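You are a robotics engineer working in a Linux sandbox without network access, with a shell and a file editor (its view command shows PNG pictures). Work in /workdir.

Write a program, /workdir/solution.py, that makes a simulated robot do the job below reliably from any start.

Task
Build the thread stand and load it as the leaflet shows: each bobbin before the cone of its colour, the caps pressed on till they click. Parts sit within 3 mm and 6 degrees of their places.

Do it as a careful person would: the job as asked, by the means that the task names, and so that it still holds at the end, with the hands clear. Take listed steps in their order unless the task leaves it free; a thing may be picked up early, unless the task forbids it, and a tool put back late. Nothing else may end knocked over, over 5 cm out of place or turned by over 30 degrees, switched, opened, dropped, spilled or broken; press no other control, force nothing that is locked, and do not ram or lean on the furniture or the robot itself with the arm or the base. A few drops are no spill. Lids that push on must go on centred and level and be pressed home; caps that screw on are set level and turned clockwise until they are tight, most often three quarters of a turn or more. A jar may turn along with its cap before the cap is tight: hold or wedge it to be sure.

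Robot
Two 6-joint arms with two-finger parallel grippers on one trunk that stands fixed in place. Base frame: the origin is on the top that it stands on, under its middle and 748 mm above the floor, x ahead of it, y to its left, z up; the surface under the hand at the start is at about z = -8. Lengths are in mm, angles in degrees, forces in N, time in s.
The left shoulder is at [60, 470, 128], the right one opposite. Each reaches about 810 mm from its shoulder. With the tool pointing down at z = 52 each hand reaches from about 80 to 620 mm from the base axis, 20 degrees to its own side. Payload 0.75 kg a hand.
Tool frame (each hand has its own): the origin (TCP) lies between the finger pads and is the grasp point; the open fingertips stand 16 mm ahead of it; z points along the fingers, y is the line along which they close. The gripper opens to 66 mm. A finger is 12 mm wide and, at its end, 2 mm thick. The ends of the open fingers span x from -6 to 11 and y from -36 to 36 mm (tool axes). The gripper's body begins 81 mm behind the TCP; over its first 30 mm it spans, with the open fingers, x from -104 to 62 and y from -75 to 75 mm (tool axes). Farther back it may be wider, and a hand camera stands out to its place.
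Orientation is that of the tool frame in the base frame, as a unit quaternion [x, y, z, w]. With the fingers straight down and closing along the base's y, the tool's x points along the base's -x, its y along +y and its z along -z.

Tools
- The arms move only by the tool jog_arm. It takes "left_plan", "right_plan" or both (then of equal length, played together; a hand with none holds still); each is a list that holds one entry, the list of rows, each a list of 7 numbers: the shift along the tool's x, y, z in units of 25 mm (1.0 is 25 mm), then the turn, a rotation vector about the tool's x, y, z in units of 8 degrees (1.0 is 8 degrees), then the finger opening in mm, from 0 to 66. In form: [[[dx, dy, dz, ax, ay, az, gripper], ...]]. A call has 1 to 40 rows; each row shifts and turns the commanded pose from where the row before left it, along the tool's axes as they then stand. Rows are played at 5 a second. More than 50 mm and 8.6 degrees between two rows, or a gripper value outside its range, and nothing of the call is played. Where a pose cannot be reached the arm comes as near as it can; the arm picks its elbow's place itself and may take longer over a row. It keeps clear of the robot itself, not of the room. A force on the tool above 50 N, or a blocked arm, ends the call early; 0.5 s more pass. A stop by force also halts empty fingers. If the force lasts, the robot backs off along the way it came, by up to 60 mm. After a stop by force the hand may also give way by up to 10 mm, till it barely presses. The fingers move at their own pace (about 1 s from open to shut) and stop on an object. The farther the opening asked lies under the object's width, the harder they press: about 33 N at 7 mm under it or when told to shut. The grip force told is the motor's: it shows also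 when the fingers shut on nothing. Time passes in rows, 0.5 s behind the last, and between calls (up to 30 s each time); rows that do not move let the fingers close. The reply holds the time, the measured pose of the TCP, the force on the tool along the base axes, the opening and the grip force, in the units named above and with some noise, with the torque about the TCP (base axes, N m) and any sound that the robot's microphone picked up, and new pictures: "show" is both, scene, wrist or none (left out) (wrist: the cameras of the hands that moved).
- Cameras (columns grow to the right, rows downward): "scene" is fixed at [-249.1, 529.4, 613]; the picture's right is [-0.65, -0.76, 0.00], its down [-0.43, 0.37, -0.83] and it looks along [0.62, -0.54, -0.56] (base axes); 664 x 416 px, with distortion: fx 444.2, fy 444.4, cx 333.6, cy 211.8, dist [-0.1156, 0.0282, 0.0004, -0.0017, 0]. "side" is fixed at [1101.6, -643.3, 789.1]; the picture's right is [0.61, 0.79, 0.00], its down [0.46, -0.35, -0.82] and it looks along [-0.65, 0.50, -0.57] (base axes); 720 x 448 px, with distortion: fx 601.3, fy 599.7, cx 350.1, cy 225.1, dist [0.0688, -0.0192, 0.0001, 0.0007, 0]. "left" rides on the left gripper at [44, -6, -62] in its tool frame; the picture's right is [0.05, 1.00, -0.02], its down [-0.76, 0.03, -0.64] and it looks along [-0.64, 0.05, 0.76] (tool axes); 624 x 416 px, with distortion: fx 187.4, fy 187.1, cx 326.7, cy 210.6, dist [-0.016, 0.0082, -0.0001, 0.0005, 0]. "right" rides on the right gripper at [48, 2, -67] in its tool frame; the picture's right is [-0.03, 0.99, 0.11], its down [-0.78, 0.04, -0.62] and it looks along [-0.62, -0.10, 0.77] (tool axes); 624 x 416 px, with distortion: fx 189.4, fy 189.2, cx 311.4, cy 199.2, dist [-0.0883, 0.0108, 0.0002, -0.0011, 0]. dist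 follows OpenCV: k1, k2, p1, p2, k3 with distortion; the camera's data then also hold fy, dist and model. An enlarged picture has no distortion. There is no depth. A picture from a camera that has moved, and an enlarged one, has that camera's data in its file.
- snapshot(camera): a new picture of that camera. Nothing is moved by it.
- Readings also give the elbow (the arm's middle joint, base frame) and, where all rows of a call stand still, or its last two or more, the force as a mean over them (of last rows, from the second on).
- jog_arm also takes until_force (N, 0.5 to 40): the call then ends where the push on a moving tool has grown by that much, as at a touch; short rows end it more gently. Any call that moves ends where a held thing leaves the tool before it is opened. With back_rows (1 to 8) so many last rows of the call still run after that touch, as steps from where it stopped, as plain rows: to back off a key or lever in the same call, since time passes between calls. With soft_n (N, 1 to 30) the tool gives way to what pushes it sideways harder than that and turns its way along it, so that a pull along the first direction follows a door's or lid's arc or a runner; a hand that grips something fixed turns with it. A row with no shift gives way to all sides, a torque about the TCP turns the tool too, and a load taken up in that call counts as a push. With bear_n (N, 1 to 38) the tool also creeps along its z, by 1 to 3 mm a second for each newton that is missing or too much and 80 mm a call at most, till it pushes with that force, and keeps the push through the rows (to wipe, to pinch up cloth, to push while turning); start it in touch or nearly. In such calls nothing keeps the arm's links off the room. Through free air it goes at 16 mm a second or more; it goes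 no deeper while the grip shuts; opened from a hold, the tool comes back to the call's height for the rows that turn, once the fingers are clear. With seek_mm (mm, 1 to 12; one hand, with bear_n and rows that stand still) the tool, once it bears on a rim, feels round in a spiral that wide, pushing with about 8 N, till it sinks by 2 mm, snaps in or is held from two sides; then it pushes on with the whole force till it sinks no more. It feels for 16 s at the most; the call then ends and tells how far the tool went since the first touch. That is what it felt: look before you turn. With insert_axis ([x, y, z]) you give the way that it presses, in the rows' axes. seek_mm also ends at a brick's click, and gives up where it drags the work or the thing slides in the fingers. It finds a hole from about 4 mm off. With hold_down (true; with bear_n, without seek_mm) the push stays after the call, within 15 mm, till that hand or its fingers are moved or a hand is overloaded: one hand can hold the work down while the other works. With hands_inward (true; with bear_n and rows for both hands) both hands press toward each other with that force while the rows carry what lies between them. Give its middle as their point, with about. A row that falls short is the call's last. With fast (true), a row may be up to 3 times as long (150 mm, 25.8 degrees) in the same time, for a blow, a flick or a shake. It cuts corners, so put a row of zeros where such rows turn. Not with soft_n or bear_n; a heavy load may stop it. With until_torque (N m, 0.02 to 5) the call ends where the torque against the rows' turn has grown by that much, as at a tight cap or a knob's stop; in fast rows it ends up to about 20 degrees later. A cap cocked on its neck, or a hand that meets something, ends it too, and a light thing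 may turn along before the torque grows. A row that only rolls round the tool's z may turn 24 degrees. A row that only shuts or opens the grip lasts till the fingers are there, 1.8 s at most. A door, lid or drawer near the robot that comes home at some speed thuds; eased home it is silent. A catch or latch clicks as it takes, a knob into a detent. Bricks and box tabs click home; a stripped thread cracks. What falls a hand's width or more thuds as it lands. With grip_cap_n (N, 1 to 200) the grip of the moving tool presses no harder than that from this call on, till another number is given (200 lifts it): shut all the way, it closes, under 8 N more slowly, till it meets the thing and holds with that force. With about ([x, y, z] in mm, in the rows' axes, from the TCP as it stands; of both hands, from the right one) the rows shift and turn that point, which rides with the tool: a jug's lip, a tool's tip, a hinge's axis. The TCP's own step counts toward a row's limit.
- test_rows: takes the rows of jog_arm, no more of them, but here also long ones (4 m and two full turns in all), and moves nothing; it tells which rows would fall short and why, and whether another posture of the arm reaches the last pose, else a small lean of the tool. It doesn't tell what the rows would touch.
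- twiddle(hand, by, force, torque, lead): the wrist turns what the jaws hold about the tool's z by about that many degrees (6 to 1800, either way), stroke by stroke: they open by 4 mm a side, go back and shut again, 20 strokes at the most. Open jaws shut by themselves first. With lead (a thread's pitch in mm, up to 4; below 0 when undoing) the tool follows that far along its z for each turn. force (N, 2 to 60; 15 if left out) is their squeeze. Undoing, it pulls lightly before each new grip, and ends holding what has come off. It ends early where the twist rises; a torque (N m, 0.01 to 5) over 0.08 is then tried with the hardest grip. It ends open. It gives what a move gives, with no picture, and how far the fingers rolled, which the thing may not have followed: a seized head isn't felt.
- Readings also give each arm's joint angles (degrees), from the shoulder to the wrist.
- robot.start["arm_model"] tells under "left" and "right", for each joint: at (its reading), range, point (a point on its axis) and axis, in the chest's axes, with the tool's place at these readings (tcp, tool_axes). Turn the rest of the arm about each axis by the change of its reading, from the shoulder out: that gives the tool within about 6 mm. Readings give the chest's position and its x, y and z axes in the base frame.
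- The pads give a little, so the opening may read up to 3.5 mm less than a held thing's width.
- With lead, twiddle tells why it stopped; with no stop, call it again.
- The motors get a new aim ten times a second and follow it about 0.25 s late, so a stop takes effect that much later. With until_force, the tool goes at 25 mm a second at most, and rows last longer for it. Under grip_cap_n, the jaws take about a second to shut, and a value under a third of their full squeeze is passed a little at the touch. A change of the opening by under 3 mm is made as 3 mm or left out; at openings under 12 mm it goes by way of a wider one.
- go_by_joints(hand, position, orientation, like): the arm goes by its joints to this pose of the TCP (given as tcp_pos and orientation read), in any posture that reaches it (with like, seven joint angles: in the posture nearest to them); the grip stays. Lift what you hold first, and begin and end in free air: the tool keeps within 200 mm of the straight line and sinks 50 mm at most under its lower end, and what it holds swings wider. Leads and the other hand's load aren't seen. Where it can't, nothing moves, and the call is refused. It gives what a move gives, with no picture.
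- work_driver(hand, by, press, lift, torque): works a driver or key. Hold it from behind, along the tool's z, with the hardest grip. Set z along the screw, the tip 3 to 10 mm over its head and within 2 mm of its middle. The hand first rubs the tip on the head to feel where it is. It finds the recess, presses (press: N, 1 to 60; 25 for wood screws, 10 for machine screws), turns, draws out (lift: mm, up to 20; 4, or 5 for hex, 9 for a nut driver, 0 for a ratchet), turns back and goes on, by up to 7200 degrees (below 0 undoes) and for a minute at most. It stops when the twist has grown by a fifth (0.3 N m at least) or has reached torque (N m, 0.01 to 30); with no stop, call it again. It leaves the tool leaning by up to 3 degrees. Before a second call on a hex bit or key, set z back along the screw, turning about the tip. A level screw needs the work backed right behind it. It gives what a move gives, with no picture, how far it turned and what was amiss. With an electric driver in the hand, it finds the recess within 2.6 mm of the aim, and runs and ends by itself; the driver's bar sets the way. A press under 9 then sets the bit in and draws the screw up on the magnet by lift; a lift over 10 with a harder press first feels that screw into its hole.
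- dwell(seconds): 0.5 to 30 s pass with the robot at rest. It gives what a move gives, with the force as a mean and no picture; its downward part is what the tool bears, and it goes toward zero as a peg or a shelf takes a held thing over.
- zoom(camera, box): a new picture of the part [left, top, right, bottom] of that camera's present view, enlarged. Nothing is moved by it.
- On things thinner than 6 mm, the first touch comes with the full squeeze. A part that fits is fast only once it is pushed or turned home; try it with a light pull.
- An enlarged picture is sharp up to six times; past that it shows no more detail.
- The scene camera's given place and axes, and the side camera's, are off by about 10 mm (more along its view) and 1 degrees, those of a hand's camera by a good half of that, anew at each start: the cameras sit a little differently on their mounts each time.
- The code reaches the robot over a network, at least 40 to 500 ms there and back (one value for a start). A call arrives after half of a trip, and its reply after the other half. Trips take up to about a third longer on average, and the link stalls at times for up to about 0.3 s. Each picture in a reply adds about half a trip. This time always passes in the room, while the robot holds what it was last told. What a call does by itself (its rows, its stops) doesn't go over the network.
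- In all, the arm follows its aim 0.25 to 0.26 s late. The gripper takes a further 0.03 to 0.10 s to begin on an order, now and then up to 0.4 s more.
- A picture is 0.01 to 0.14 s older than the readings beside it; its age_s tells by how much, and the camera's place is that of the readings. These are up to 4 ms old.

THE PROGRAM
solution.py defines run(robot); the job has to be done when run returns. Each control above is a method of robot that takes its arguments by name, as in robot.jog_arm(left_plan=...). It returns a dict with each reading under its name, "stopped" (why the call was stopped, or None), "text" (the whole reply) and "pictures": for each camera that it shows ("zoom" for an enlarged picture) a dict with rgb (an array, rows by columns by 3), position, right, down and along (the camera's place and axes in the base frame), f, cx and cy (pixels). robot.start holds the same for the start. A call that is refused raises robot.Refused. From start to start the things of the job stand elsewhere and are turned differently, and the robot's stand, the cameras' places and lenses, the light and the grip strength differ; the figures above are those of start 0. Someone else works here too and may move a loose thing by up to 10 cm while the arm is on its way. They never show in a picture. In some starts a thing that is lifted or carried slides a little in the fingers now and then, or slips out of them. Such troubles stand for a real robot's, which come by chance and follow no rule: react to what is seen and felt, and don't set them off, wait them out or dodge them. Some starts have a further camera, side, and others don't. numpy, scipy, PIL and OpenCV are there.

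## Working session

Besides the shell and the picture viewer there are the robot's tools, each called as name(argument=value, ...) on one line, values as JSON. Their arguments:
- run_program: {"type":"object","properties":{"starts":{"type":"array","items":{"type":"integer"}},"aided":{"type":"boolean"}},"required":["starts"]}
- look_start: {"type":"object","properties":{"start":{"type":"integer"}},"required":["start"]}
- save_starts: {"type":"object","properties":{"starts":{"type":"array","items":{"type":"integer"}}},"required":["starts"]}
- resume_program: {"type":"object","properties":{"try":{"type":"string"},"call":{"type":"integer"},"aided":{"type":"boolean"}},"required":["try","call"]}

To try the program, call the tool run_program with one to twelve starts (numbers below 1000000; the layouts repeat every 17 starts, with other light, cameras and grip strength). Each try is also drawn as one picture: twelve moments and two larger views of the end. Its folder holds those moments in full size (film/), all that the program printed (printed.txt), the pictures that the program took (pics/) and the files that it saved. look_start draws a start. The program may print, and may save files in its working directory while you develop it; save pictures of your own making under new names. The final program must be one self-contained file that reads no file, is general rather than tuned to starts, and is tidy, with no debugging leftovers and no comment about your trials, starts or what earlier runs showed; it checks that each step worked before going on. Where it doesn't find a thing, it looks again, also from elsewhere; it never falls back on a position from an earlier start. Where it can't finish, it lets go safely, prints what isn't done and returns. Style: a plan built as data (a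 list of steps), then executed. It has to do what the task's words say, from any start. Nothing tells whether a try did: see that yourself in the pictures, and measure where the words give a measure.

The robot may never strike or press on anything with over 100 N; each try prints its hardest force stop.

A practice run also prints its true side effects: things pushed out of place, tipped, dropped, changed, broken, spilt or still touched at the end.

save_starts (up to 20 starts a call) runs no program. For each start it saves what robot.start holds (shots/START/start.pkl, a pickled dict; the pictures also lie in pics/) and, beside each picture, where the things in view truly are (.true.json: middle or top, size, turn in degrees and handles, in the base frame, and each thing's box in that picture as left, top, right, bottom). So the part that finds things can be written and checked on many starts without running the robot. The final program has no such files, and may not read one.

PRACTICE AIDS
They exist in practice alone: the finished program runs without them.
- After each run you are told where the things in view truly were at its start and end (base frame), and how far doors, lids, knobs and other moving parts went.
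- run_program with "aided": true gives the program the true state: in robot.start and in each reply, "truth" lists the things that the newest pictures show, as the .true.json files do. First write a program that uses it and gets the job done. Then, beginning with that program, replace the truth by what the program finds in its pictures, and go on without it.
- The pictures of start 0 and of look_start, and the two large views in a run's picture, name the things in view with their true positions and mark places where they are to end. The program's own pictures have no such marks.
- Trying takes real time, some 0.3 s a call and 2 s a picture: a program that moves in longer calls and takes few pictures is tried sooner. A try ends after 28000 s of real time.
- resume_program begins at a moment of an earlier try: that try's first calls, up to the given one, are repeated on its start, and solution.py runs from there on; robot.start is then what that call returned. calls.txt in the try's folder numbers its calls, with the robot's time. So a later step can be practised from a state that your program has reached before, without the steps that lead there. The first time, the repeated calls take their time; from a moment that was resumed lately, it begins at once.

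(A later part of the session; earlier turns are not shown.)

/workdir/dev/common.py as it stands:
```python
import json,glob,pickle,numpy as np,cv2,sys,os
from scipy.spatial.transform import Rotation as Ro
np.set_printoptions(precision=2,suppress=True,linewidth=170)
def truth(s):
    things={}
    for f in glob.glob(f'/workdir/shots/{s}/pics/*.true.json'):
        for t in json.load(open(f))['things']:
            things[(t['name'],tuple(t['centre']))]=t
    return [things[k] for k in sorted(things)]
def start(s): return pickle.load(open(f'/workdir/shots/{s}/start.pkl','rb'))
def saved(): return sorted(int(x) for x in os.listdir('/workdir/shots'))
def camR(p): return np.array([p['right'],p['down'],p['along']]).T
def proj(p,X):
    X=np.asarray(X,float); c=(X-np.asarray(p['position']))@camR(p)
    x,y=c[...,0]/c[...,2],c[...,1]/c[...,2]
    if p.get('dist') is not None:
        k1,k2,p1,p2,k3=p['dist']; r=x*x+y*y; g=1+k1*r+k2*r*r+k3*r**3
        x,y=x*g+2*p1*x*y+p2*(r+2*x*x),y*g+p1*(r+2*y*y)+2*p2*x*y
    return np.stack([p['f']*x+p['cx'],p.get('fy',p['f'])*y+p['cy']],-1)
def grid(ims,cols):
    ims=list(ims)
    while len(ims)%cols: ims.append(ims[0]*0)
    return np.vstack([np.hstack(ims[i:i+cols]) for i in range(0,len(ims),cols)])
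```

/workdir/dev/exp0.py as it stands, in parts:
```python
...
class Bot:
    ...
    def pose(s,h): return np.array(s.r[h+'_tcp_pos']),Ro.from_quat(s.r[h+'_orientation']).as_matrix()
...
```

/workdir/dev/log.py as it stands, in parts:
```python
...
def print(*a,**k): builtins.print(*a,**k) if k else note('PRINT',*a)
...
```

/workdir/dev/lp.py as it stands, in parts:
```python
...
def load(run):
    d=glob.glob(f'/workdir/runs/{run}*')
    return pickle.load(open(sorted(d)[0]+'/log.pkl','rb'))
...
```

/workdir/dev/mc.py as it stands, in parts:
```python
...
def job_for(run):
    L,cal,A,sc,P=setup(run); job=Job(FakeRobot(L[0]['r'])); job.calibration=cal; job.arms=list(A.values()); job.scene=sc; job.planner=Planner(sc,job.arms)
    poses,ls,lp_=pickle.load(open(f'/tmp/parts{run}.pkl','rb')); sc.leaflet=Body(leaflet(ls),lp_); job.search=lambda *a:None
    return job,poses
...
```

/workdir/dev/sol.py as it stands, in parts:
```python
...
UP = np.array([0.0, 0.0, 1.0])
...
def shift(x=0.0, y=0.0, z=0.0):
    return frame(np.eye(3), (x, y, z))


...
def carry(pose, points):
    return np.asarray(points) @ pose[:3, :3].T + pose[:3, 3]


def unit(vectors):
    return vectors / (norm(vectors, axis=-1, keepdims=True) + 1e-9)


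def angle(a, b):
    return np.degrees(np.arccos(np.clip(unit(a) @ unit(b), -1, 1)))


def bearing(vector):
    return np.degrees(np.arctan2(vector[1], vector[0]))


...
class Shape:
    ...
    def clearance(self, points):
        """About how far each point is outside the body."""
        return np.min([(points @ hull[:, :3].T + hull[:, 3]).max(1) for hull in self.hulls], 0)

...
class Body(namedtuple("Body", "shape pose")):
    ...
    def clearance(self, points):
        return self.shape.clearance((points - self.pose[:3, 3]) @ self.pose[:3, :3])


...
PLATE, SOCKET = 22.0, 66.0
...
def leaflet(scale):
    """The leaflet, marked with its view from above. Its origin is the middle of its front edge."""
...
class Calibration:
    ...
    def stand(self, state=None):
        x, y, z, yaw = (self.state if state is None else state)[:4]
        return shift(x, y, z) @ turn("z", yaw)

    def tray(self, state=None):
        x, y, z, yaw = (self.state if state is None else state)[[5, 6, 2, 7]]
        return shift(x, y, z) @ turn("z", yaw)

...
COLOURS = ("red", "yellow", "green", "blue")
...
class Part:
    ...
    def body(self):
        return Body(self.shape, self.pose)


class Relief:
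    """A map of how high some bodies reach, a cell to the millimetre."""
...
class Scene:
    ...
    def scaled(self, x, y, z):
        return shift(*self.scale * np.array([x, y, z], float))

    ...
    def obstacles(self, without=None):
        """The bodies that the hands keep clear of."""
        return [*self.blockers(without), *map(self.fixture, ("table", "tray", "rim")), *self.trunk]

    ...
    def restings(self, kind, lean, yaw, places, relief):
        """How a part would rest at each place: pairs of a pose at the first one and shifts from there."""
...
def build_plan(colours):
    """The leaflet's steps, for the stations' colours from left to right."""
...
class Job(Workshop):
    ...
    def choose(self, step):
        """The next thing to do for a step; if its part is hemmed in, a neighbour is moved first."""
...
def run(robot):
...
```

```bash
cd /workdir && cat dev/mc.py dev/log.py dev/build.sh dev/ed.py; ls runs/033_start221/film runs/033_start221/pics | tail -60; sed -n '385,474p' runs/033_start221/calls.txt | cut -c1-150
```

```text
# mc.py seed n : drop parts at random and see whether the planner finds a way
from t2 import *
def job_for(run):
    L,cal,A,sc,P=setup(run); job=Job(FakeRobot(L[0]['r'])); job.calibration=cal; job.arms=list(A.values()); job.scene=sc; job.planner=Planner(sc,job.arms)
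    poses,ls,lp_=pickle.load(open(f'/tmp/parts{run}.pkl','rb')); sc.leaflet=Body(leaflet(ls),lp_); job.search=lambda *a:None
    return job,poses
def case(job,poses,seed):
    rng=np.random.default_rng(seed); sc=job.scene; cal=job.calibration; plan=build_plan(COLOURS); k=rng.integers(17)
    for p,q in zip(sc.parts,poses): p.pose,p.seat=q,None
    for step in plan[:k+1]:
        part=next(p for p in sc.parts if (p.kind,p.colour)==step[:2] and p.seat is None)
        if step is not plan[k]: part.seat=sc.scaled(*step.seat)
    a=part.pose[:3,3]; b=(cal.stand()@sc.scaled(*step.seat))[:3,3]; part.pose=None
    relief=Relief(x for x in sc.obstacles() if x.shape.height<70 and x.shape.radius>90)
    lean=part.shape.lying if part.kind in('pin','mast') else rng.choice([0,part.shape.lying,180*(part.kind=='cap')],p=[.2,.5,.3])
    while True:
        at=a+rng.uniform()*(b-a)+rng.normal(0,35,3); at[2]=cal.tray()[2,3]-PLATE*sc.scale
        (pose,mv),=sc.restings(part.kind,lean,rng.uniform(0,360),at[None],relief); pose=shift(*mv[0])@pose; pts=carry(pose,part.shape.points)
        if all(x.clearance(pts).min()>-1.5 for x in sc.obstacles()): break
    part.pose=pose; return step,part
if __name__=='__main__':
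  for n,run in enumerate([r for r in RUNS if r[-3:] in('102','107','108','110','111','117')]):
    job,poses=job_for(run)
    for seed in range(100*n,100*n+int(sys.argv[1])):
        if sys.argv[2:] and str(seed) not in sys.argv[2:]: continue
        step,part=case(job,poses,seed); t0=time.time()
        o=f"{seed} {part.kind} {carry(inv(job.calibration.tray()),part.body.middle).round().astype(int)} ax{part.pose[2,2]:.1f}/{bearing(part.pose[:3,2]):.0f}"
        for k in range(6):
            try: p,tr,rest=job.choose(step)
            except Trouble as t: o+=' FAIL'; break
            o+=f" {'' if p is part else p.kind[:2]+':'}{tr.arm.name[0]}{(180-angle(tr.grasp[:3,2],UP))*(1 if tr.grasp[2,0]<0 else -1):.0f}/{tr.cost:.1f}"
            if rest is None and p is part: break
            if p is not part and p.kind==part.kind: p.pose=None; o=o[:o.rindex(' ')]
            else: p.pose=rest; o+='>'
        else: o+=' LOOP'
        print(o,'%.0fs'%(time.time()-t0),flush=True)
# ---- dev logging
import pickle, time, traceback
np.set_printoptions(precision=1,suppress=True,linewidth=190)
LOG=[]; OUT=open('o.txt','w'); STATE={'calls':0,'t':0,'p':0}
def fmt(v):
    if isinstance(v,np.ndarray) and v.ndim==1: return '['+' '.join('%.1f'%x for x in v)+']'
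    return '%.2f'%v if isinstance(v,(float,np.floating)) else str(v)
def note(*a): print('[%d p%d]'%(STATE['calls'],STATE['p']-1),*map(fmt,a),file=OUT,flush=True)
say=note; MAXCALLS=2200; MAXPICS=280
import resource, builtins
def print(*a,**k): builtins.print(*a,**k) if k else note('PRINT',*a)
class Spy:
    def __init__(s,r): s.r=r; s.start=r.start; s.Refused=r.Refused; s.truth=r.start.get('truth')
    def __getattr__(s,n):
        def f(**k):
            if STATE['calls']>MAXCALLS or STATE['p']>MAXPICS: raise SystemExit('dev cut-off')
            z=getattr(s.r,n)(**k); STATE['calls']+=1; STATE['t']=z.get('time',STATE['t']); s.last=z
            if z.get('truth'): s.truth=z['truth']
            if n not in('zoom','snapshot'):
                ex=[l for l in z['text'].split('\n') if not l.startswith(('left_','right_','time','chest','stops so far')) and 'joints allow' not in l]
                if ex: note('   !!',[e[:160] for e in ex])
            return z
        return f
_look=Arm.look
def look(s,*a,**k):
    p=_look(s,*a,**k); d=dict(s.robot.last['pictures']['zoom']); d['rgb']=cv2.imencode('.png',d['rgb'])[1]
    p.no=STATE['p']; STATE['p']+=1; sc=STATE['job'].scene
    LOG.append(dict(kind='pic',no=p.no,call=STATE['calls'],hand=s.name,data=d,pose=p.pose,joints=p.joints,opening=s.opening,lens_pose=s.lens_pose(),state=s.calibration.state.copy(),cov=s.calibration.covariance.copy(),scale=s.calibration.scale,truth=s.robot.truth,tag=traceback.extract_stack()[-2].name,fits=[],parts=sc and [(q.pose,q.seat) for q in sc.parts],leaflet=sc and sc.leaflet.pose))
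    p.entry=LOG[-1]
    return p
Arm.look=look
_play=Arm.play
def play(s,aims,**k):
    try: return _play(s,aims,**k)
    finally: LOG.append(dict(kind='move',call=STATE['calls'],hand=s.name,aim=s.inverse(aims[-1]),joints=s.joints,force=s.force,torque=s.robot.last.get(s.name+'_wrist_torque'),opening=s.opening,order=s.order,rows=len(aims),lead=s.lead.copy(),rising=s.rising.copy(),tags=[f.name for f in traceback.extract_stack()[-6:-1]]))
Arm.play=play
_fit=fit
def fit(picture,body,pivot,covariance,reach,blockers=(),start=None):
    m=_fit(picture,body,pivot,covariance,reach,blockers,start)
    if hasattr(picture,'entry') and picture.no==STATE['p']-1 and len(picture.entry['fits'])<5:
        sc=STATE['job'].scene; name=sc and next((n for n,v in sc.shapes.items() if v is body.shape),None)
        picture.entry['fits'].append(dict(px=picture.outline(Body(body.shape,m.pose),blockers)[1],support=m.support,name=name,pose=m.pose,start=body.pose,cam=picture.pose))
    return m
_init=Job.__init__
def init(s,r): STATE['job']=s; _init(s,r)
Job.__init__=init
_run=run
def run(robot):
    robot=Spy(robot); LOG.append(dict(kind='start',r=dict(robot.start)))
    try: _run(robot)
    except SystemExit: note('CUT')
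    finally: note('end cpu %.0f t %.0f mem %d'%(time.process_time(),STATE['t'],resource.getrusage(0).ru_maxrss/1024)); pickle.dump(LOG,open('log.pkl','wb'))
#!/bin/bash
# build.sh [lib|dev files...] -> solution.py ; always also dev/sol.py (library only). note(...) lines are dev only.
cd /workdir
python3 - "$@" <<'PY'
import glob,sys,re
t='\n\n\n'.join(open(f).read().strip('\n') for f in sorted(glob.glob('src/*.py')))+'\n'
open('dev/sol.py','w').write(t+'def note(*a): pass\n')
if not sys.argv[1:]: open('solution.py','w').write(re.sub(r'(?m)^ *note\(.*\n','',t))
elif sys.argv[1:]!=['lib']: open('solution.py','w').write(t+''.join('\n\n'+open('dev/'+f).read() for f in sys.argv[1:]))
PY
def sub(f,*pairs):
    f='/workdir/src/'+f if not f.startswith('/') else f
    import glob; f=glob.glob(f+'*')[0]; t=open(f).read()
    for a,b in zip(pairs[::2],pairs[1::2]):
        if isinstance(a,tuple):
            i=t.index(a[0]); j=t.index(a[1],i+1) if a[1] else len(t); t=t[:i]+b+t[j:]
        else:
            assert t.count(a)==1,(t.count(a),a); t=t.replace(a,b)
    open(f,'w').write(t)
427_zoom.json
427_zoom.png
429_zoom.json
429_zoom.png
441_zoom.json
441_zoom.png
443_zoom.json
443_zoom.png
445_zoom.json
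445_zoom.png
447_zoom.json
447_zoom.png
450_zoom.json
450_zoom.png
452_zoom.json
452_zoom.png
454_zoom.json
454_zoom.png
456_zoom.json
456_zoom.png
459_zoom.json
459_zoom.png
461_zoom.json
461_zoom.png
463_zoom.json
463_zoom.png
470_zoom.json
470_zoom.png
471_zoom.json
471_zoom.png
489_zoom.json
489_zoom.png
493_zoom.json
493_zoom.png
496_zoom.json
496_zoom.png
498_zoom.json
498_zoom.png
500_zoom.json
500_zoom.png
503_zoom.json
503_zoom.png
505_zoom.json
505_zoom.png
507_zoom.json
507_zoom.png
509_zoom.json
509_zoom.png
512_zoom.json
512_zoom.png
514_zoom.json
514_zoom.png
516_zoom.json
516_zoom.png
518_zoom.json
518_zoom.png
521_zoom.json
521_zoom.png
523_zoom.json
523_zoom.png
385 712.0 s jog_arm
386 714.3 s jog_arm
387 716.4 s jog_arm
388 718.0 s jog_arm
389 720.5 s jog_arm
390 722.3 s jog_arm
391 724.2 s jog_arm
392 726.8 s jog_arm
393 727.8 s go_by_joints
394 730.4 s jog_arm
395 730.5 s zoom
396 733.1 s jog_arm
397 733.2 s zoom
398 737.2 s jog_arm
399 737.4 s zoom
400 752.9 s jog_arm
401 753.1 s zoom
402 756.8 s jog_arm
403 757.0 s zoom
404 761.4 s jog_arm
405 761.6 s zoom
406 790.1 s jog_arm
407 790.2 s zoom
408 794.6 s jog_arm
409 794.8 s zoom
410 823.3 s jog_arm
411 823.5 s zoom
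412 827.9 s jog_arm
413 828.1 s zoom
414 832.4 s jog_arm
415 832.5 s zoom
416 835.2 s jog_arm
417 837.5 s jog_arm
418 839.3 s jog_arm
419 841.0 s jog_arm
420 843.4 s jog_arm
421 846.5 s jog_arm
422 846.7 s zoom
423 846.9 s zoom
424 850.0 s jog_arm
425 851.0 s jog_arm
426 852.1 s jog_arm
427 853.2 s jog_arm
428 854.2 s jog_arm
429 855.3 s jog_arm
430 856.3 s jog_arm
431 857.3 s jog_arm
432 858.4 s jog_arm
433 859.4 s jog_arm
434 862.9 s jog_arm
435 863.9 s jog_arm
436 865.0 s jog_arm
437 866.0 s jog_arm
438 867.1 s jog_arm
439 868.1 s jog_arm
440 868.3 s zoom
441 869.9 s jog_arm
442 870.9 s jog_arm
443 872.4 s jog_arm
444 872.5 s zoom
445 873.9 s jog_arm
446 876.8 s jog_arm
447 876.9 s zoom
448 904.3 s jog_arm
449 904.4 s zoom
450 908.9 s jog_arm
451 909.0 s zoom
452 936.1 s jog_arm
453 936.3 s zoom
454 940.6 s jog_arm
455 940.8 s zoom
456 966.8 s jog_arm
457 967.0 s zoom
458 971.3 s jog_arm
459 971.5 s zoom
460 998.6 s jog_arm
461 998.8 s zoom
462 1003.2 s jog_arm
463 1003.4 s zoom
464 1030.3 s jog_arm
465 1030.5 s zoom
466 1034.9 s jog_arm
467 1035.0 s zoom
468 1062.4 s jog_arm
469 1062.6 s zoom
470 1067.0 s jog_arm
471 1067.2 s zoom
472 1072.3 s jog_arm
473 1073.8 s jog_arm
474 1075.1 s jog_arm
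```

```bash
cd /workdir && cat dev/mont.py | head -30; cd runs/033_start221/pics && ls | grep png | tr '\n' ' '; python3 ../../../dev/mont.py /tmp/a.png 3 520 429_zoom.png 441_zoom.png 443_zoom.png 445_zoom.png 447_zoom.png 450_zoom.png; cat ../../../dev/t2.py | head -40; ls /tmp/parts* | head
```

```text
import sys,cv2,numpy as np
# usage: mont.py out cols width [rot] files...
out,cols,w=sys.argv[1],int(sys.argv[2]),int(sys.argv[3]); fs=sys.argv[4:]
rot=False
if fs[0]=='rot': rot=True; fs=fs[1:]
ims=[]
for f in fs:
    im=cv2.imread(f)
    if im is None: print('missing',f); continue
    if rot: im=im[::-1,::-1]
    h=w*2//3
    s=min(w/im.shape[1],h/im.shape[0])
    im=cv2.resize(im,None,fx=s,fy=s,interpolation=cv2.INTER_AREA if s<1 else cv2.INTER_CUBIC)
    c=np.zeros((h,w,3),np.uint8); c[:im.shape[0],:im.shape[1]]=im[:h,:w]
    p=f.split('/'); lab=p[-1][:-4]
    if p[0]=='runs': lab=p[1].replace('start','s')+' '+lab
    cv2.putText(c,lab,(3,14),0,.45,(0,0,0),3);cv2.putText(c,lab,(3,14),0,.45,(0,255,255),1)
    ims.append(c)
while len(ims)%cols: ims.append(ims[0]*0)
cv2.imwrite(out,np.vstack([np.hstack(ims[i:i+cols]) for i in range(0,len(ims),cols)]))
000_left.png 000_right.png 000_scene.png 000_side.png 003_zoom.png 006_zoom.png 009_zoom.png 012_zoom.png 015_zoom.png 018_zoom.png 023_zoom.png 026_zoom.png 029_zoom.png 032_zoom.png 035_zoom.png 038_zoom.png 041_zoom.png 045_zoom.png 048_zoom.png 050_zoom.png 053_zoom.png 057_zoom.png 059_zoom.png 061_zoom.png 064_zoom.png 067_zoom.png 076_zoom.png 077_zoom.png 095_zoom.png 101_zoom.png 105_zoom.png 107_zoom.png 116_zoom.png 117_zoom.png 136_zoom.png 141_zoom.png 144_zoom.png 146_zoom.png 154_zoom.png 155_zoom.png 169_zoom.png 175_zoom.png 178_zoom.png 180_zoom.png 188_zoom.png 189_zoom.png 206_zoom.png 210_zoom.png 214_zoom.png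 216_zoom.png 218_zoom.png 222_zoom.png 230_zoom.png 231_zoom.png 247_zoom.png 255_zoom.png 257_zoom.png 265_zoom.png 266_zoom.png 282_zoom.png 290_zoom.png 292_zoom.png 300_zoom.png 301_zoom.png 318_zoom.png 324_zoom.png 326_zoom.png 334_zoom.png 335_zoom.png 350_zoom.png 357_zoom.png 359_zoom.png 361_zoom.png 364_zoom.png 372_zoom.png 373_zoom.png 387_zoom.png 392_zoom.png 395_zoom.png 397_zoom.png 404_zoom.png 405_zoom.png 420_zoom.png 424_zoom.png 427_zoom.png 429_zoom.png 441_zoom.png 443_zoom.png 445_zoom.png 447_zoom.png 450_zoom.png 452_zoom.png 454_zoom.png 456_zoom.png 459_zoom.png 461_zoom.png 463_zoom.png 470_zoom.png 471_zoom.png 489_zoom.png 493_zoom.png 496_zoom.png 498_zoom.png 500_zoom.png 503_zoom.png 505_zoom.png 507_zoom.png 509_zoom.png 512_zoom.png 514_zoom.png 516_zoom.png 518_zoom.png 521_zoom.png 523_zoom.png from lp import *
import time
from multiprocessing import Pool
cv2.setNumThreads(1)
KIND={'rod':'mast'}
def setup(run):
    L=load(run); cal,A=recal(L); cal.fix_scale(); sc=Scene(cal,[a.shoulder for a in A.values()])
    P={t:[A[e['hand']].register(pic(e)) for e in pics(L) if e['tag']==t] for t in('cal','survey','leaflet')}
    return L,cal,A,sc,P
def one(run):
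    L,cal,A,sc,P=setup(run); t0=time.time(); T=truth(int(run[-3:])%17); b=[t for t in T if 'base' in t['name']][0]
    W=cal.stand()@inv(shift(*b['centre'][:2],b['centre'][2]-22*sc.scale)@turn('z',b['yaw']+90))
    pp=P['survey']+P['cal']; log=[]; J=sc.judge
    def judge(kind,pose,pictures):
        r=J(kind,pose,pictures); log.append((kind,r,r.colours)); return r
    sc.judge=judge
    tiles=np.vstack([sc.tiles((-200,330),(130,520)),sc.tiles((-200,330),(-520,-130))])
    small=[p for p in sc.parts if p.kind!='bar']
    sc.find(small,pp,tiles,.7); t1=time.time(); sc.find(sc.parts[-1:],pp,sc.tiles((-150,-90),(-30,30)),.7); sc.find(small,pp,tiles,.55,True); t2=time.time()
    o=f'{run} {t1-t0:.0f}+{t2-t1:.0f}s missing {[str(p) for p in sc.parts if p.pose is None]}'; worst=[]
    for t in T:
        k=t['name'].split()[-1]; k=KIND.get(k,k)
        if k=='base': continue
        c=carry(W,t['centre']); d=[p.body.middle-c for p in sc.parts if p.pose is not None and p.kind==k and (p.colour in t['name'] or p.colour not in COLOURS)]
        e=min(d,key=norm) if d else np.full(3,99.)
        if norm(e[:2])>7 or abs(e[2])>3: worst.append((t['name'],e.round(1)))
    o+=f' {cal.note.count("T")}T size {cal.scale*290-b["size"][0]:.1f} {offset(inv(cal.stand())@cal.tray())[[0,1,5]]} off {worst}\n    '
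    for k in('bobbin','cone','pin','cap','mast','bar'):
        mids=np.array([p.body.middle for p in sc.parts if p.pose is not None]); good=[s.support for kk,s,c in log for p in sc.parts if p.pose is s.pose and kk==k]
        bad=[(s.support,c[-1]) for kk,s,c in log if kk==k and (k not in('pin','cap') or 'grey' in c) and norm((mids-carry(s.pose,sc.shapes[k].middle))[:,:2],axis=1).min()>22]
        m=max(bad+[(0,'')]); o+=f'{k} {min(good+[9]):.2f}/{m[0]:.2f}{m[1][:3]}  '
    return o
if __name__=='__main__':
    for o in Pool(2).imap(one,[r for r in RUNS if len(sys.argv)<2 or r[-3:] in sys.argv]): print(o,flush=True)
/tmp/parts011_start102.pkl
/tmp/parts011_start103.pkl
/tmp/parts011_start104.pkl
/tmp/parts011_start105.pkl
/tmp/parts011_start106.pkl
/tmp/parts011_start107.pkl
/tmp/parts011_start108.pkl
/tmp/parts011_start109.pkl
/tmp/parts011_start110.pkl
/tmp/parts012_start111.pkl
```

View /tmp/a.png

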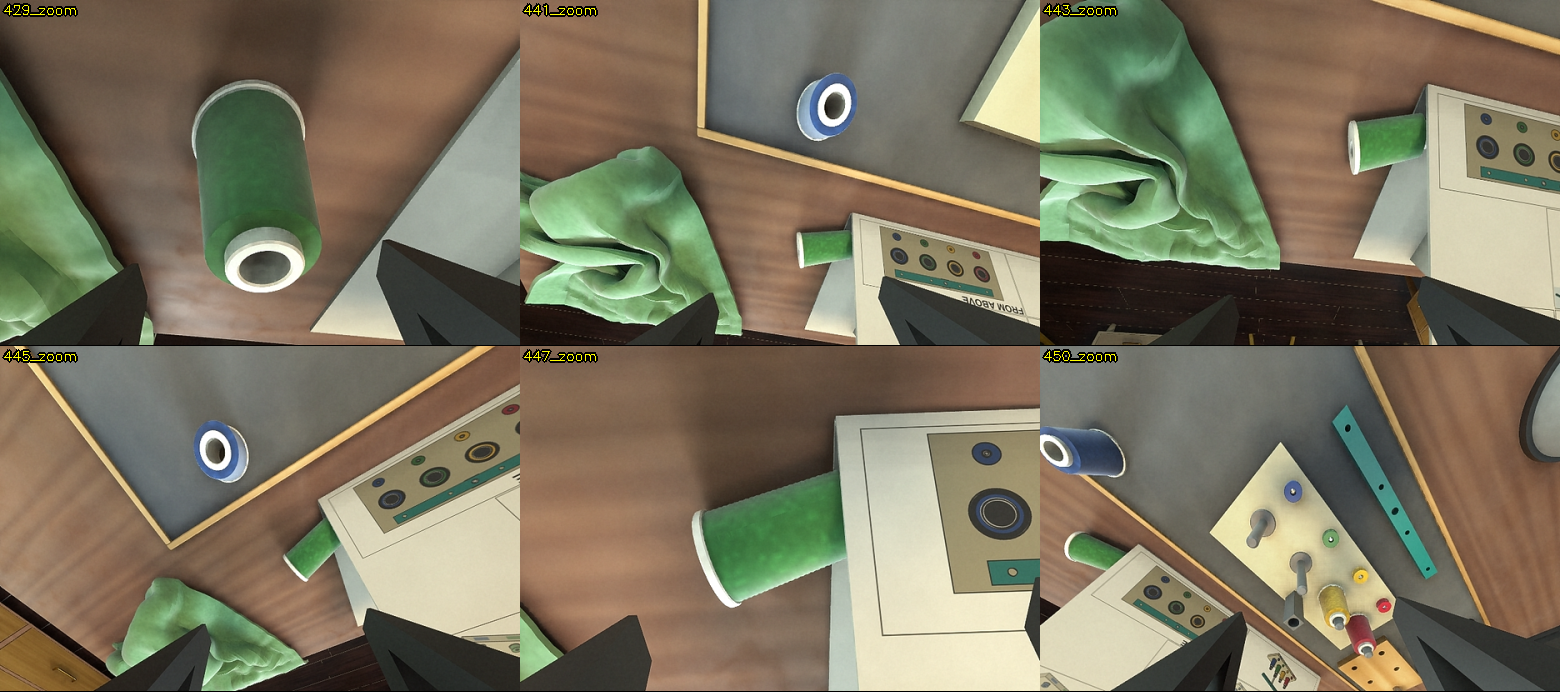

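```bash
cd /workdir; cp -r src dev/src_032; grep -H "TROUBLE" runs/02[2-9]_*/o.txt runs/03*/o.txt | sed 's/runs\///; s/_start/\//; s/\/o.txt//; s/stopped in //' | cut -c1-120; cat dev/lp.py | head -50; cat dev/rp.py
```

```text
022/137:[57 p24] TROUBLE red bobbin it is not where it was seen
022/140:[466 p88] TROUBLE blue cone it is not where it was seen
022/143:[466 p88] TROUBLE blue cone it is not where it was seen
022/147:[246 p60] TROUBLE grey pin it is not where it was seen
022/152:[322 p69] TROUBLE red cone it is not where it was seen
023/156:[93 p31] TROUBLE yellow bobbin it is not where it was seen
023/159:[470 p93] TROUBLE blue cone it does not sit on its seat
023/159:[520 p105] TROUBLE blue cone it does not sit on its seat
023/159:[571 p117] TROUBLE blue cone it does not sit on its seat
023/159:[622 p131] TROUBLE blue cone it does not sit on its seat
024/165:[485 p93] TROUBLE grey cap it is not where it was seen
024/177:[860 p141] TROUBLE teal bar it does not go onto its seat
024/177:[986 p161] TROUBLE teal bar it does not go onto its seat
024/177:[1121 p179] TROUBLE teal bar it does not go onto its seat
024/177:[1200 p208] TROUBLE teal bar it does not go onto its seat
024/177:[1346 p226] TROUBLE teal bar it does not go onto its seat
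025/177:[553 p107] TROUBLE grey cap it is not where it was seen
025/180:[718 p121] TROUBLE teal bar it is not where it was seen
025/181:[79 p31] TROUBLE red bobbin the fingers missed it
025/181:[93 p35] TROUBLE red bobbin the fingers missed it
025/181:[285 p62] TROUBLE red bobbin it does not go onto its seat
025/181:[320 p70] TROUBLE yellow bobbin the fingers missed it
025/181:[334 p74] TROUBLE yellow bobbin the fingers missed it
025/181:[348 p78] TROUBLE yellow bobbin the fingers missed it
025/181:[418 p90] TROUBLE blue bobbin the fingers missed it
025/181:[432 p94] TROUBLE blue bobbin the fingers missed it
025/181:[446 p98] TROUBLE blue bobbin the fingers missed it
025/181:[731 p126] TROUBLE red bobbin it does not go onto its seat
025/181:[800 p134] TROUBLE red bobbin row 12 (right hand): the held thing left the tool
025/181:[1146 p192] TROUBLE green cone row 11 (right hand): the held thing left the tool
025/181:[1376 p226] TROUBLE grey cap it is not where it was seen
030/195:[411 p84] TROUBLE blue cone it is not where it was seen
030/200:[339 p77] TROUBLE grey pin it does not sit on its seat
030/200:[502 p122] TROUBLE green cone it does not go onto its seat
030/200:[568 p152] TROUBLE green cone it does not go onto its seat
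030/200:[589 p158] TROUBLE green cone it is not where it was seen
031/207:[466 p95] TROUBLE blue cone it is not where it was seen
031/208:[415 p88] TROUBLE blue cone it is not where it was seen
# helpers for logged pictures
from common import *
import sol
from sol import *
def load(run):
    d=glob.glob(f'/workdir/runs/{run}*')
    return pickle.load(open(sorted(d)[0]+'/log.pkl','rb'))
def pics(L): return [e for e in L if e['kind']=='pic']
def pic(e):
    d=dict(e['data']); d['rgb']=cv2.imdecode(d['rgb'],1)
    p=Picture(d); p.read=p.pose; p.pose=e['pose']; p.joints=e['joints']; p.fingers=Body(fingers(e['opening']),inv(e['lens_pose'])); return p
def bgr(p): return np.ascontiguousarray(np.uint8(np.clip(p.rgb,0,255))[:,:,::-1])
def label(im,t):
    im=np.ascontiguousarray(im); cv2.putText(im,t,(3,14),0,.45,(0,0,0),3);cv2.putText(im,t,(3,14),0,.45,(0,255,255),1); return im
class FakeRobot:
    Refused=KeyError
    def __init__(s,start): s.start=start
    def go_by_joints(s,**k): return {"text":""}
def rig(L):
    cal=Calibration(); r=FakeRobot(L[0]['r']); return cal,{n:Arm(r,n,cal) for n in('left','right')}
def draw(im,p,body,col=(0,0,255),k=1,blockers=()):
    px=p.outline(body,blockers)[1]
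    for u,v in px: cv2.circle(im,(int((u+.5)*k*16-8),int((v+.5)*k*16-8)),14,col,-1,cv2.LINE_AA,4)
    return im
def big(p,k): return cv2.resize(bgr(p),None,fx=k,fy=k,interpolation=cv2.INTER_CUBIC)
def tri(obs):
    A=np.zeros((3,3));b=np.zeros(3)
    for p,uv in obs:
        d=unit(p.rays(np.array([uv],float))[0]); M=np.eye(3)-np.outer(d,d); A+=M; b+=M@p.eye
    return np.linalg.solve(A,b)
def onz(p,uv,z):
    d=p.rays(np.array([uv],float))[0]; return p.eye+d*(z-p.eye[2])/d[2]
def standpose(e): return shift(*e['state'][:3])@turn('z',e['state'][3])
RUNS=[f'011_start{s}' for s in range(102,111)]+[f'012_start{s}' for s in range(111,119)]
def recal(L):
    E=pics(L); cal,A=rig(L); st=E[-1]['state']; st=st.copy() if len(st)==48 else np.r_[st[:5],st[[0,1,3]],st[5:]]; cal.state=st.copy(); stand=kit(1)['stand']; lm=furnishings(1)['landmarks']; o=''
    for e in E:
        if e['tag'] not in('cal','survey'): continue
        a=A[e['hand']]; p=a.register(pic(e))
        if e['tag']=='cal': a.observe_fingers(p)
        o+=' '+'.S'[a.observe(p,stand,cal.stand,4,.7) is not None]+'.T'[a.observe(p,lm,cal.tray,5,.6,[Body(stand,cal.stand())]) is not None]
    cal.note=o
    return cal,A
def crop(p,px,w,t=''):
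    c=(px.min(0)+px.max(0))/2; k=w/(np.ptp(px,axis=0).max()*1.25)
    M=np.array([[-k,0,w/2+k*c[0]],[0,-k,w/2+k*c[1]]]); im=cv2.warpAffine(bgr(p),M,(w,w),flags=cv2.INTER_CUBIC); im=np.uint8(255*(im/255.)**.7)
    for u,v in px@M[:,:2].T+M[:,2]: cv2.circle(im,(int(u*16),int(v*16)),20,(255,255,0),-1,cv2.LINE_AA,4)
    return label(im,t)
def rebuild(run,no):
    """the job as it stood at a logged picture"""
# rp.py glob : re-judge logged picks / sits, re-plan
from lp import *
import lp,re
from collections import defaultdict
np.set_printoptions(precision=1,suppress=True,linewidth=170)
num=lambda s:[float(x) for x in re.findall(r'-?\d+\.?\d*',s)]
ld=lp.load; plan=build_plan(COLOURS); D=defaultdict(list)
for d in sorted(glob.glob('/workdir/runs/'+sys.argv[1]+'*')):
    run=d.split('/')[-1]; L=ld(run); E=pics(L); lp.load=lambda r:L
    for l in open(d+'/o.txt'):
        m=re.match(r'\[(\d+) p(-?\d+)\] +(\S+) ?(.*)',l); c,p,k,r=m.groups(); no=int(p)
        if k not in('pick','sits'): continue
        kind=r.split()[1]; e=E[no]; _,job=rebuild(run,no); sc=job.scene; sc.blockers(); P=pic(e)
        if not e['fits']: continue
        part=min((q for q in sc.parts if q.kind==kind and q.pose is not None),key=lambda q:norm((q.pose-e['fits'][0]['start'])[:3,3]))
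        v=num(r)
        if k=='pick':
            s=sc.examine(kind,part.pose,P,14,part); old,oo=v[1],np.array(v[2:5])
            done=[q.seat for q in sc.parts if q.seat is not None and q.kind==kind]
            step=next(t for t in plan if t[:2]==(kind,part.colour) and not any(np.allclose(x,sc.scaled(*t.seat)) for x in done))
            if min(norm((part.pose[:3,3]-a.shoulder)[:2]) for a in job.arms)<250 or kind=='bar' or v[-1]>45:
                try: q,tr,rest=job.choose(step); cost=tr.cost
                except Trouble: cost=99
                if abs(cost-v[0])>.15: print(run,no,kind,'cost',v[0],round(cost,2),q is part,rest is not None,part.pose[:3,3])
        else: s=sc.judge(kind,part.pose,[P],5,part); old,oo=v[-7],np.array(v[-6:-3])
        nn=offset(inv(part.pose)@s.pose)[:3]; D[k,kind].append((old,s.support))
        if norm(nn-oo)>1.2 and max(old,s.support)>.3: print(run,no,k,kind,old,round(s.support,2),oo,nn)
for k,v in sorted(D.items()): v=np.array(v); print(k,np.median(v,0)*100,np.sort(v,axis=0)[:3].T.ravel()*100)
```

```bash
cd /workdir && grep -H "left the tool" runs/0[01]*/o.txt runs/02[01]*/o.txt | grep TROUBLE | sed 's/runs\///; s/_start/\//; s/\/o.txt//; s/stopped in //' | cut -c1-110; sed -n 50,80p dev/lp.py; python3 - <<'E'
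import re,glob
# slides measured in the fingers at first line-up
for f in sorted(glob.glob('/workdir/runs/02[2-9]_*/o.txt')+glob.glob('/workdir/runs/03*/o.txt')):
    part=None
    for l in open(f):
        m=re.match(r'\[(\d+) p(-?\d+)\] +(\S+) ?(.*)',l)
        if not m: continue
        if m[3]=='pick': part=' '.join(m[4].split()[:3])
        if m[3]=='load':
            v=[float(x) for x in re.findall(r'-?\d+\.?\d*',m[4])]
            if v[0]>.6 and (abs(v[4])>5 or max(abs(v[5]),abs(v[6]))>9): print(f[14:26],m[1],part,v)
E
```

```text
019/126:[232 p51] TROUBLE grey pin row 8 (left hand): the held thing left the tool
    """the job as it stood at a logged picture"""
    L=load(run.replace('/','_start')); e=pics(L)[no]; job=Job(FakeRobot(L[0]['r'])); cal=job.calibration
    cal.state,cal.covariance,cal.scale=e['state'].copy(),e['cov'].copy(),e['scale']; sc=job.scene=Scene(cal,[a.shoulder for a in job.arms]); job.planner=Planner(sc,job.arms)
    sc.leaflet=Body(leaflet(cal.scale),e['leaflet'])
    for p,(a,b) in zip(sc.parts,e['parts']): p.pose,p.seat=a,b
    return L,job
022_start149 307 grey pin left [0.75, 46.0, 0.2, 0.5, -5.2, 0.2, -3.1, -0.1]
030_start195 144 green bobbin right [0.85, 78.0, 1.7, -0.2, 2.1, -0.4, -17.7, -0.2]
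030_start200 124 yellow bobbin right [0.95, 76.0, 3.4, 0.4, -3.4, 0.1, -9.4, 0.2]
030_start200 324 grey pin left [0.66, 33.0, 1.6, 1.1, -5.1, 0.6, 2.0, -0.0]
030_start200 356 grey pin right [0.95, 93.0, 3.4, -0.1, -5.3, 0.0, -1.0, 0.0]
```

```bash
cd /workdir && for r in 032_start209 033_start214 033_start224; do echo $r; grep -n -B12 -A3 go_by runs/$r/calls.txt | awk -F'[-:]' '{print $2}' | awk '$1>50{printf "%s:%s%s ",$1,$2,substr($4,1,1)}'; echo; ls runs/$r/pics | grep png | sed 's/_zoom.png//' | tr '\n' ' '; grep -c zoom runs/$r/calls.txt; done; python3 - <<'E'
import glob,subprocess
fs=[]
for r in ('032_start209','033_start214','033_start224'):
    P=sorted(glob.glob(f'runs/{r}/pics/*_zoom.png')); n=0
    for l in open(f'runs/{r}/calls.txt'):
        if 'zoom' in l: n+=1
        if 'go_by' in l and int(l.split()[0])>50: fs+=[P[n-1],P[n],P[n+3]]
subprocess.run(['python3','dev/mont.py','/tmp/a.png','3','480']+fs)
E
```

```text
032_start209
144:337.5j 145:337.8z 146:344.4j 147:344.7z 148:347.1j 149:349.4j 150:351.7j 151:353.6j 152:356.1j 153:359.0j 154:360.9j 155:363.6j 156:364.7g 157:367.8j 158:368.2z 159:371.3j 703:1394.2z 704:1399.9j 705:1406.9j 706:1407.2z 707:1410.1j 708:1412.7j 709:1414.8j 710:1416.8j 711:1419.5j 712:1422.4j 713:1424.2j 714:1427.1j 715:1428.2g 716:1432.3j 717:1432.7z 718:1435.8j 
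000_left.png 000_right.png 000_scene.png 000_side.png 003 007 010 013 016 019 025 028 031 034 037 040 043 047 050 052 055 059 061 063 066 070 072 076 085 086 099 104 107 110 118 119 135 139 143 145 153 154 169 173 177 179 191 193 196 198 200 202 205 212 213 228 232 236 238 240 244 251 252 267 275 277 284 285 302 310 312 319 320 333 340 342 350 351 372 379 381 383 386 394 395 404 409 412 414 421 422 444 448 451 453 461 462 478 482 486 488 495 496 518 522 525 527 529 532 541 542 555 559 563 570 585 594 595 610 614 617 635 642 643 662 666 670 683 690 691 703 708 711 724 726 728 735 736 750 757 759 761 764 775 778 780 782 784 786 789 796 797 806 814 816 818 820 822 154
033_start214
422:872.3j 423:872.6z 424:877.8j 425:878.1z 426:880.6j 427:882.8j 428:885.1j 429:886.9j 430:889.6j 431:892.3j 432:894.3j 433:896.9j 434:897.9g 435:900.8j 436:901.1z 437:904.2j 
000_left.png 000_right.png 000_scene.png 000_side.png 004 007 010 013 016 019 025 028 031 034 037 040 043 047 050 052 055 059 061 063 066 070 073 075 078 080 083 085 089 099 100 114 119 123 125 133 134 146 150 154 156 164 165 178 183 186 189 196 197 212 217 220 222 224 228 235 236 250 257 260 267 268 288 295 298 305 306 323 330 333 340 341 353 361 363 365 368 376 377 394 399 402 404 411 412 427 431 434 436 444 445 464 469 472 474 485 487 489 492 494 496 498 505 506 523 527 530 532 534 537 546 547 563 567 570 593 600 601 617 621 624 640 648 649 664 668 671 694 701 702 717 721 724 739 741 743 750 751 769 776 778 780 782 784 786 793 794 812 819 821 823 825 827 153
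033_start224
679:1229.9z 680:1235.0j 681:1242.0j 682:1242.2z 683:1244.7j 684:1246.9j 685:1248.8j 686:1250.4j 687:1252.8j 688:1255.0j 689:1256.6j 690:1259.2j 691:1260.1g 692:1265.1j 693:1265.2z 694:1267.9j 
000_left.png 000_right.png 000_scene.png 000_side.png 003 006 009 012 015 018 024 027 030 033 036 039 042 046 049 051 054 058 060 062 065 069 071 074 077 081 090 091 106 110 113 116 124 125 136 141 144 146 154 155 175 179 183 185 193 194 206 211 214 216 218 222 230 231 254 262 264 272 273 283 290 293 300 301 314 321 323 332 347 355 356 368 375 377 379 383 390 391 410 414 417 419 426 427 446 450 453 455 463 464 480 484 487 490 497 498 516 520 524 526 528 532 540 541 553 557 560 580 588 589 596 600 603 618 625 626 632 636 639 652 659 660 667 671 674 687 689 692 699 700 719 727 729 731 735 746 748 750 752 754 756 758 766 767 783 790 792 794 148
```

View /tmp/a.png

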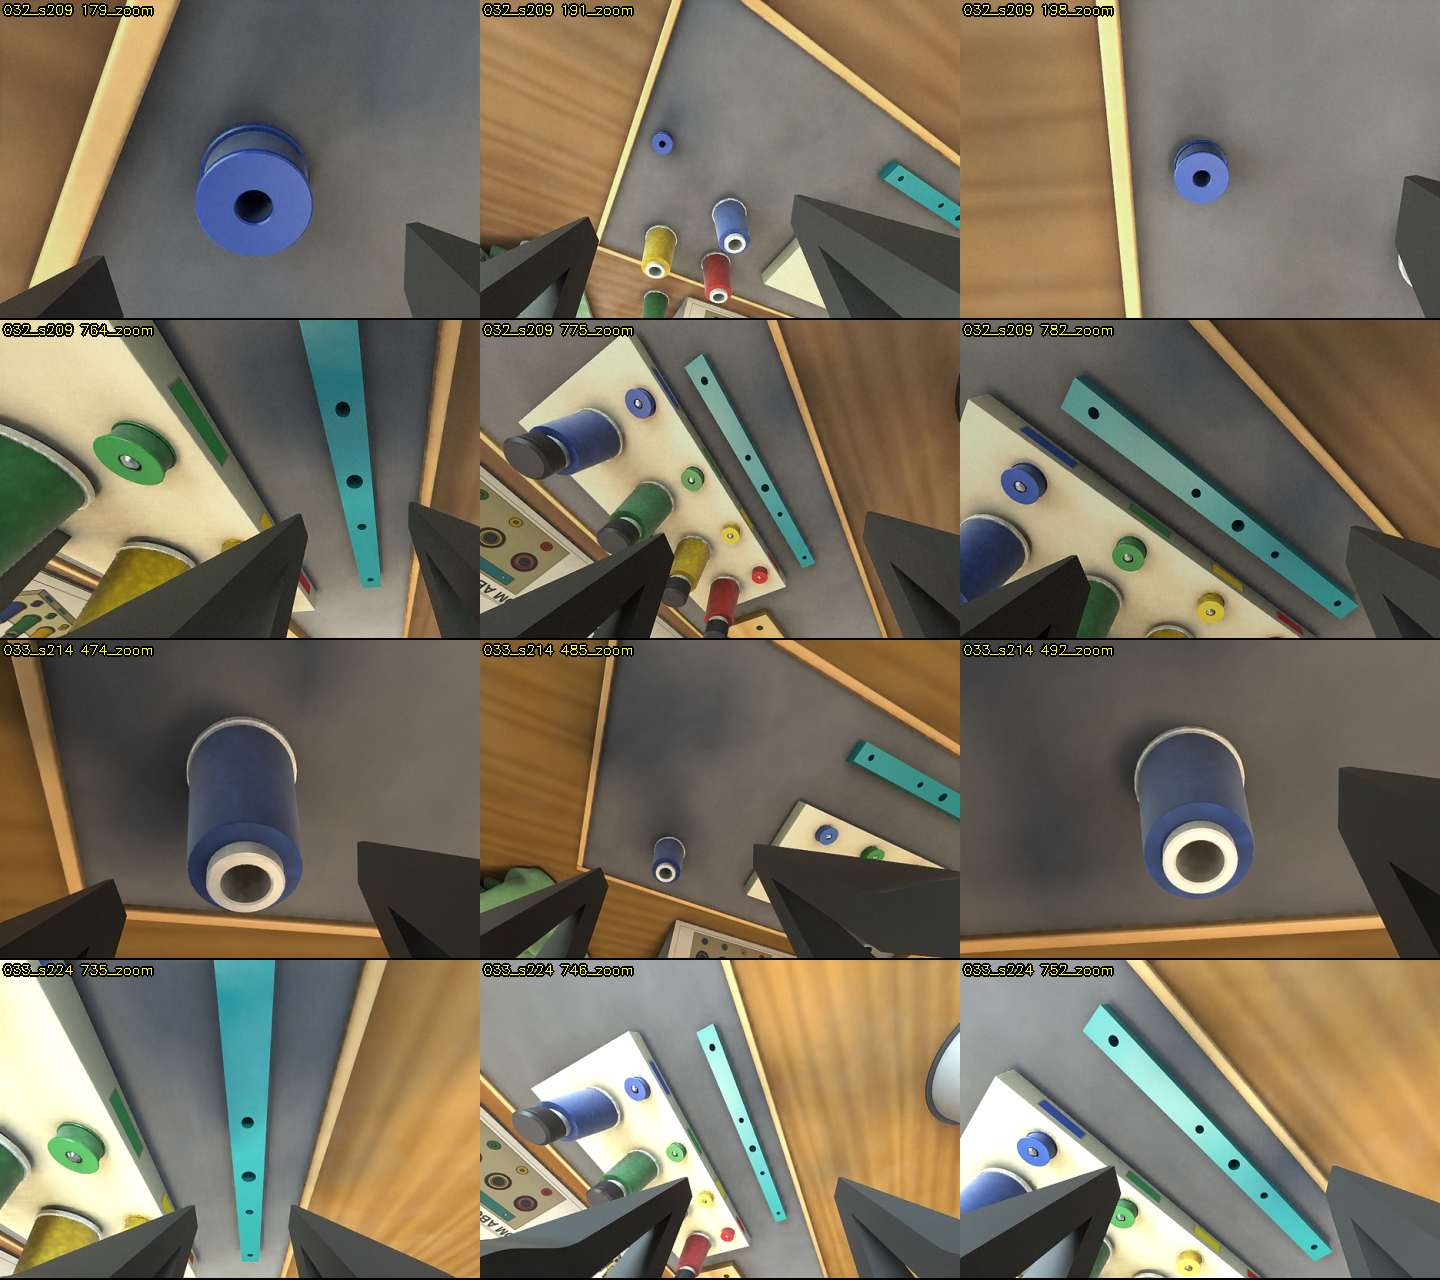

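```bash
cd /workdir/dev && ./build.sh lib && cat > mc2.py <<'E'
# mc2.py n [seeds] : parts fall near where they were taken (may roll under the leaflet's side); does the planner find a way?
from mc import *
def case(job,poses,seed):
    rng=np.random.default_rng(seed); sc=job.scene; cal=job.calibration; plan=build_plan(COLOURS); k=rng.integers(18)
    for p,q in zip(sc.parts,poses): p.pose,p.seat,p.tried=q,None,[]
    for step in plan[:k+1]:
        c=[p for p in sc.parts if (p.kind,p.colour)==step[:2] and p.seat is None]; part=c[rng.integers(len(c))]
        if step is not plan[k]: part.seat=sc.scaled(*step.seat)
    a=part.body.middle; yaw0=bearing(part.pose[:3,0]); b=(cal.stand()@sc.scaled(*step.seat))[:3,3]; part.pose=None
    relief=Relief(x for x in sc.obstacles() if x.shape.height<70 and x.shape.radius>90)
    lean=part.shape.lying if part.kind in('pin','mast') else 0 if part.kind=='bar' else rng.choice([0,part.shape.lying,180*(part.kind=='cap')],p=[.2,.5,.3])
    while True:
        at=a+25*unit(b-a)+rng.normal(0,15 if part.kind=='bar' else 40,3); at[2]=cal.tray()[2,3]-PLATE*sc.scale
        (pose,mv),=sc.restings(part.kind,lean,yaw0+rng.normal(0,8) if part.kind=='bar' else rng.uniform(0,360),at[None],relief); pose=shift(*mv[0])@pose; pts=carry(pose,part.shape.points)
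        loc=carry(inv(sc.leaflet.pose),pts); under=(loc[:,2]<1.75*loc[:,0]).all() and abs(loc[:,1]).max()>225
        if all(x.clearance(pts).min()>-1.5 or x is sc.leaflet and under for x in sc.obstacles()): break
    part.pose=pose; return step,part
def solve(job,step,part,tag):
    t0=time.process_time()
    o=f"{tag} {part.kind} {carry(inv(job.calibration.tray()),part.body.middle).round().astype(int)} ax{part.pose[2,2]:.1f}/{bearing(part.pose[:3,2]):.0f}"
    for k in range(6):
        try: p,tr,rest=job.choose(step)
        except Trouble as t: o+=' FAIL'; break
        o+=f" {'' if p is part else p.kind[:2]+':'}{tr.arm.name[0]}{(180-angle(tr.grasp[:3,2],UP))*(1 if tr.grasp[2,0]<0 else -1):.0f}/{tr.cost:.1f}"
        if rest is None and p is part: break
        if p is not part and p.kind==part.kind: p.pose=None; o=o[:o.rindex(' ')]
        else: p.pose=rest; o+='>'
    else: o+=' LOOP'
    return o+' %.0fs'%(time.process_time()-t0)
def one(n):
    seeds=[s for s in range(100*n,100*n+int(sys.argv[1])) if not sys.argv[2:] or str(s) in sys.argv[2:]]
    if not seeds: return []
    job,poses=job_for(RUNS[n])
    return [solve(job,*case(job,poses,s),s) for s in seeds]
if __name__=='__main__':
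    for o in Pool(2).imap(one,range(17)):
        if o: print('\n'.join(o),flush=True)
E
export OMP_NUM_THREADS=1 OPENBLAS_NUM_THREADS=1; timeout 570 python3 mc2.py 20 > /tmp/mc2_0.txt 2>&1; wc -l /tmp/mc2_0.txt; grep -E "FAIL|LOOP|Error" /tmp/mc2_0.txt
```

```text
89 /tmp/mc2_0.txt
8 cap [-126  394  -18] ax-1.0/134 FAIL 37s
217 cap [-23 275  -9] ax0.0/-102 FAIL 17s
TypeError: 'NoneType' object is not subscriptable
TypeError: 'NoneType' object is not subscriptable
```

```bash
cd /workdir/dev && tail -22 /tmp/mc2_0.txt | head -16; python3 - <<'E'
import pickle,glob
for f in sorted(glob.glob('/tmp/parts0*.pkl')): print(f[-7:-4],sum(p is None for p in pickle.load(open(f,'rb'))[0]),end='; ')
E
sed -i 's/c=\[p for p in sc.parts if (p.kind,p.colour)==step\[:2\] and p.seat is None\]; part=c\[rng.integers(len(c))\]/c=[p for p in sc.parts if (p.kind,p.colour)==step[:2] and p.seat is None]; part=next((p for p in c if p.pose is None and step is not plan[k]),None) or (lambda c:c[rng.integers(len(c))])([p for p in c if p.pose is not None] or c)/; s/    a=part.body.middle; yaw0/    if part.pose is None: return case(job,poses,seed+10000)\n    a=part.body.middle; yaw0/' mc2.py; export OMP_NUM_THREADS=1 OPENBLAS_NUM_THREADS=1; timeout 3000 python3 mc2.py 30 > /tmp/mc2_0.txt 2>&1; wc -l /tmp/mc2_0.txt; grep -E "FAIL|LOOP|Error" /tmp/mc2_0.txt
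```

```text
    return [solve(job,*case(job,poses,s),s) for s in seeds]
                       ~~~~^^^^^^^^^^^^^
  File "/workdir/dev/mc2.py", line 9, in case
    a=part.body.middle; yaw0=bearing(part.pose[:3,0]); b=(cal.stand()@sc.scaled(*step.seat))[:3,3]; part.pose=None
      ^^^^^^^^^^^^^^^^
  File "/workdir/dev/sol.py", line 223, in middle
    return carry(self.pose, self.shape.middle)
  File "/workdir/dev/sol.py", line 59, in carry
    return np.asarray(points) @ pose[:3, :3].T + pose[:3, 3]
                                ~~~~^^^^^^^^
TypeError: 'NoneType' object is not subscriptable
"""

The above exception was the direct cause of the following exception:

Traceback (most recent call last):
102 0; 103 0; 104 1; 105 1; 106 0; 107 0; 108 0; 109 0; 110 0; 111 0; 112 0; 113 1; 114 0; 115 0; 116 0; 117 0; 118 0; 
Still running in the background as job /tmp/bash_jobs.1000/3df2e4a90f63 (pid 8253).
```

```bash
sleep 240; wc -l /tmp/mc2_0.txt; grep -E "FAIL|LOOP|Error" /tmp/mc2_0.txt
```

```text
480 /tmp/mc2_0.txt
8 cap [-126  394  -18] ax-1.0/134 FAIL 37s
217 cap [-23 275  -9] ax0.0/-102 FAIL 18s
908 cap [-88 378 -17] ax-1.0/-87 FAIL 38s
924 cap [-114  426  -17] ax-1.0/-46 FAIL 31s
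1308 cone [ 250 -210    5] ax1.0/0 FAIL 44s
```

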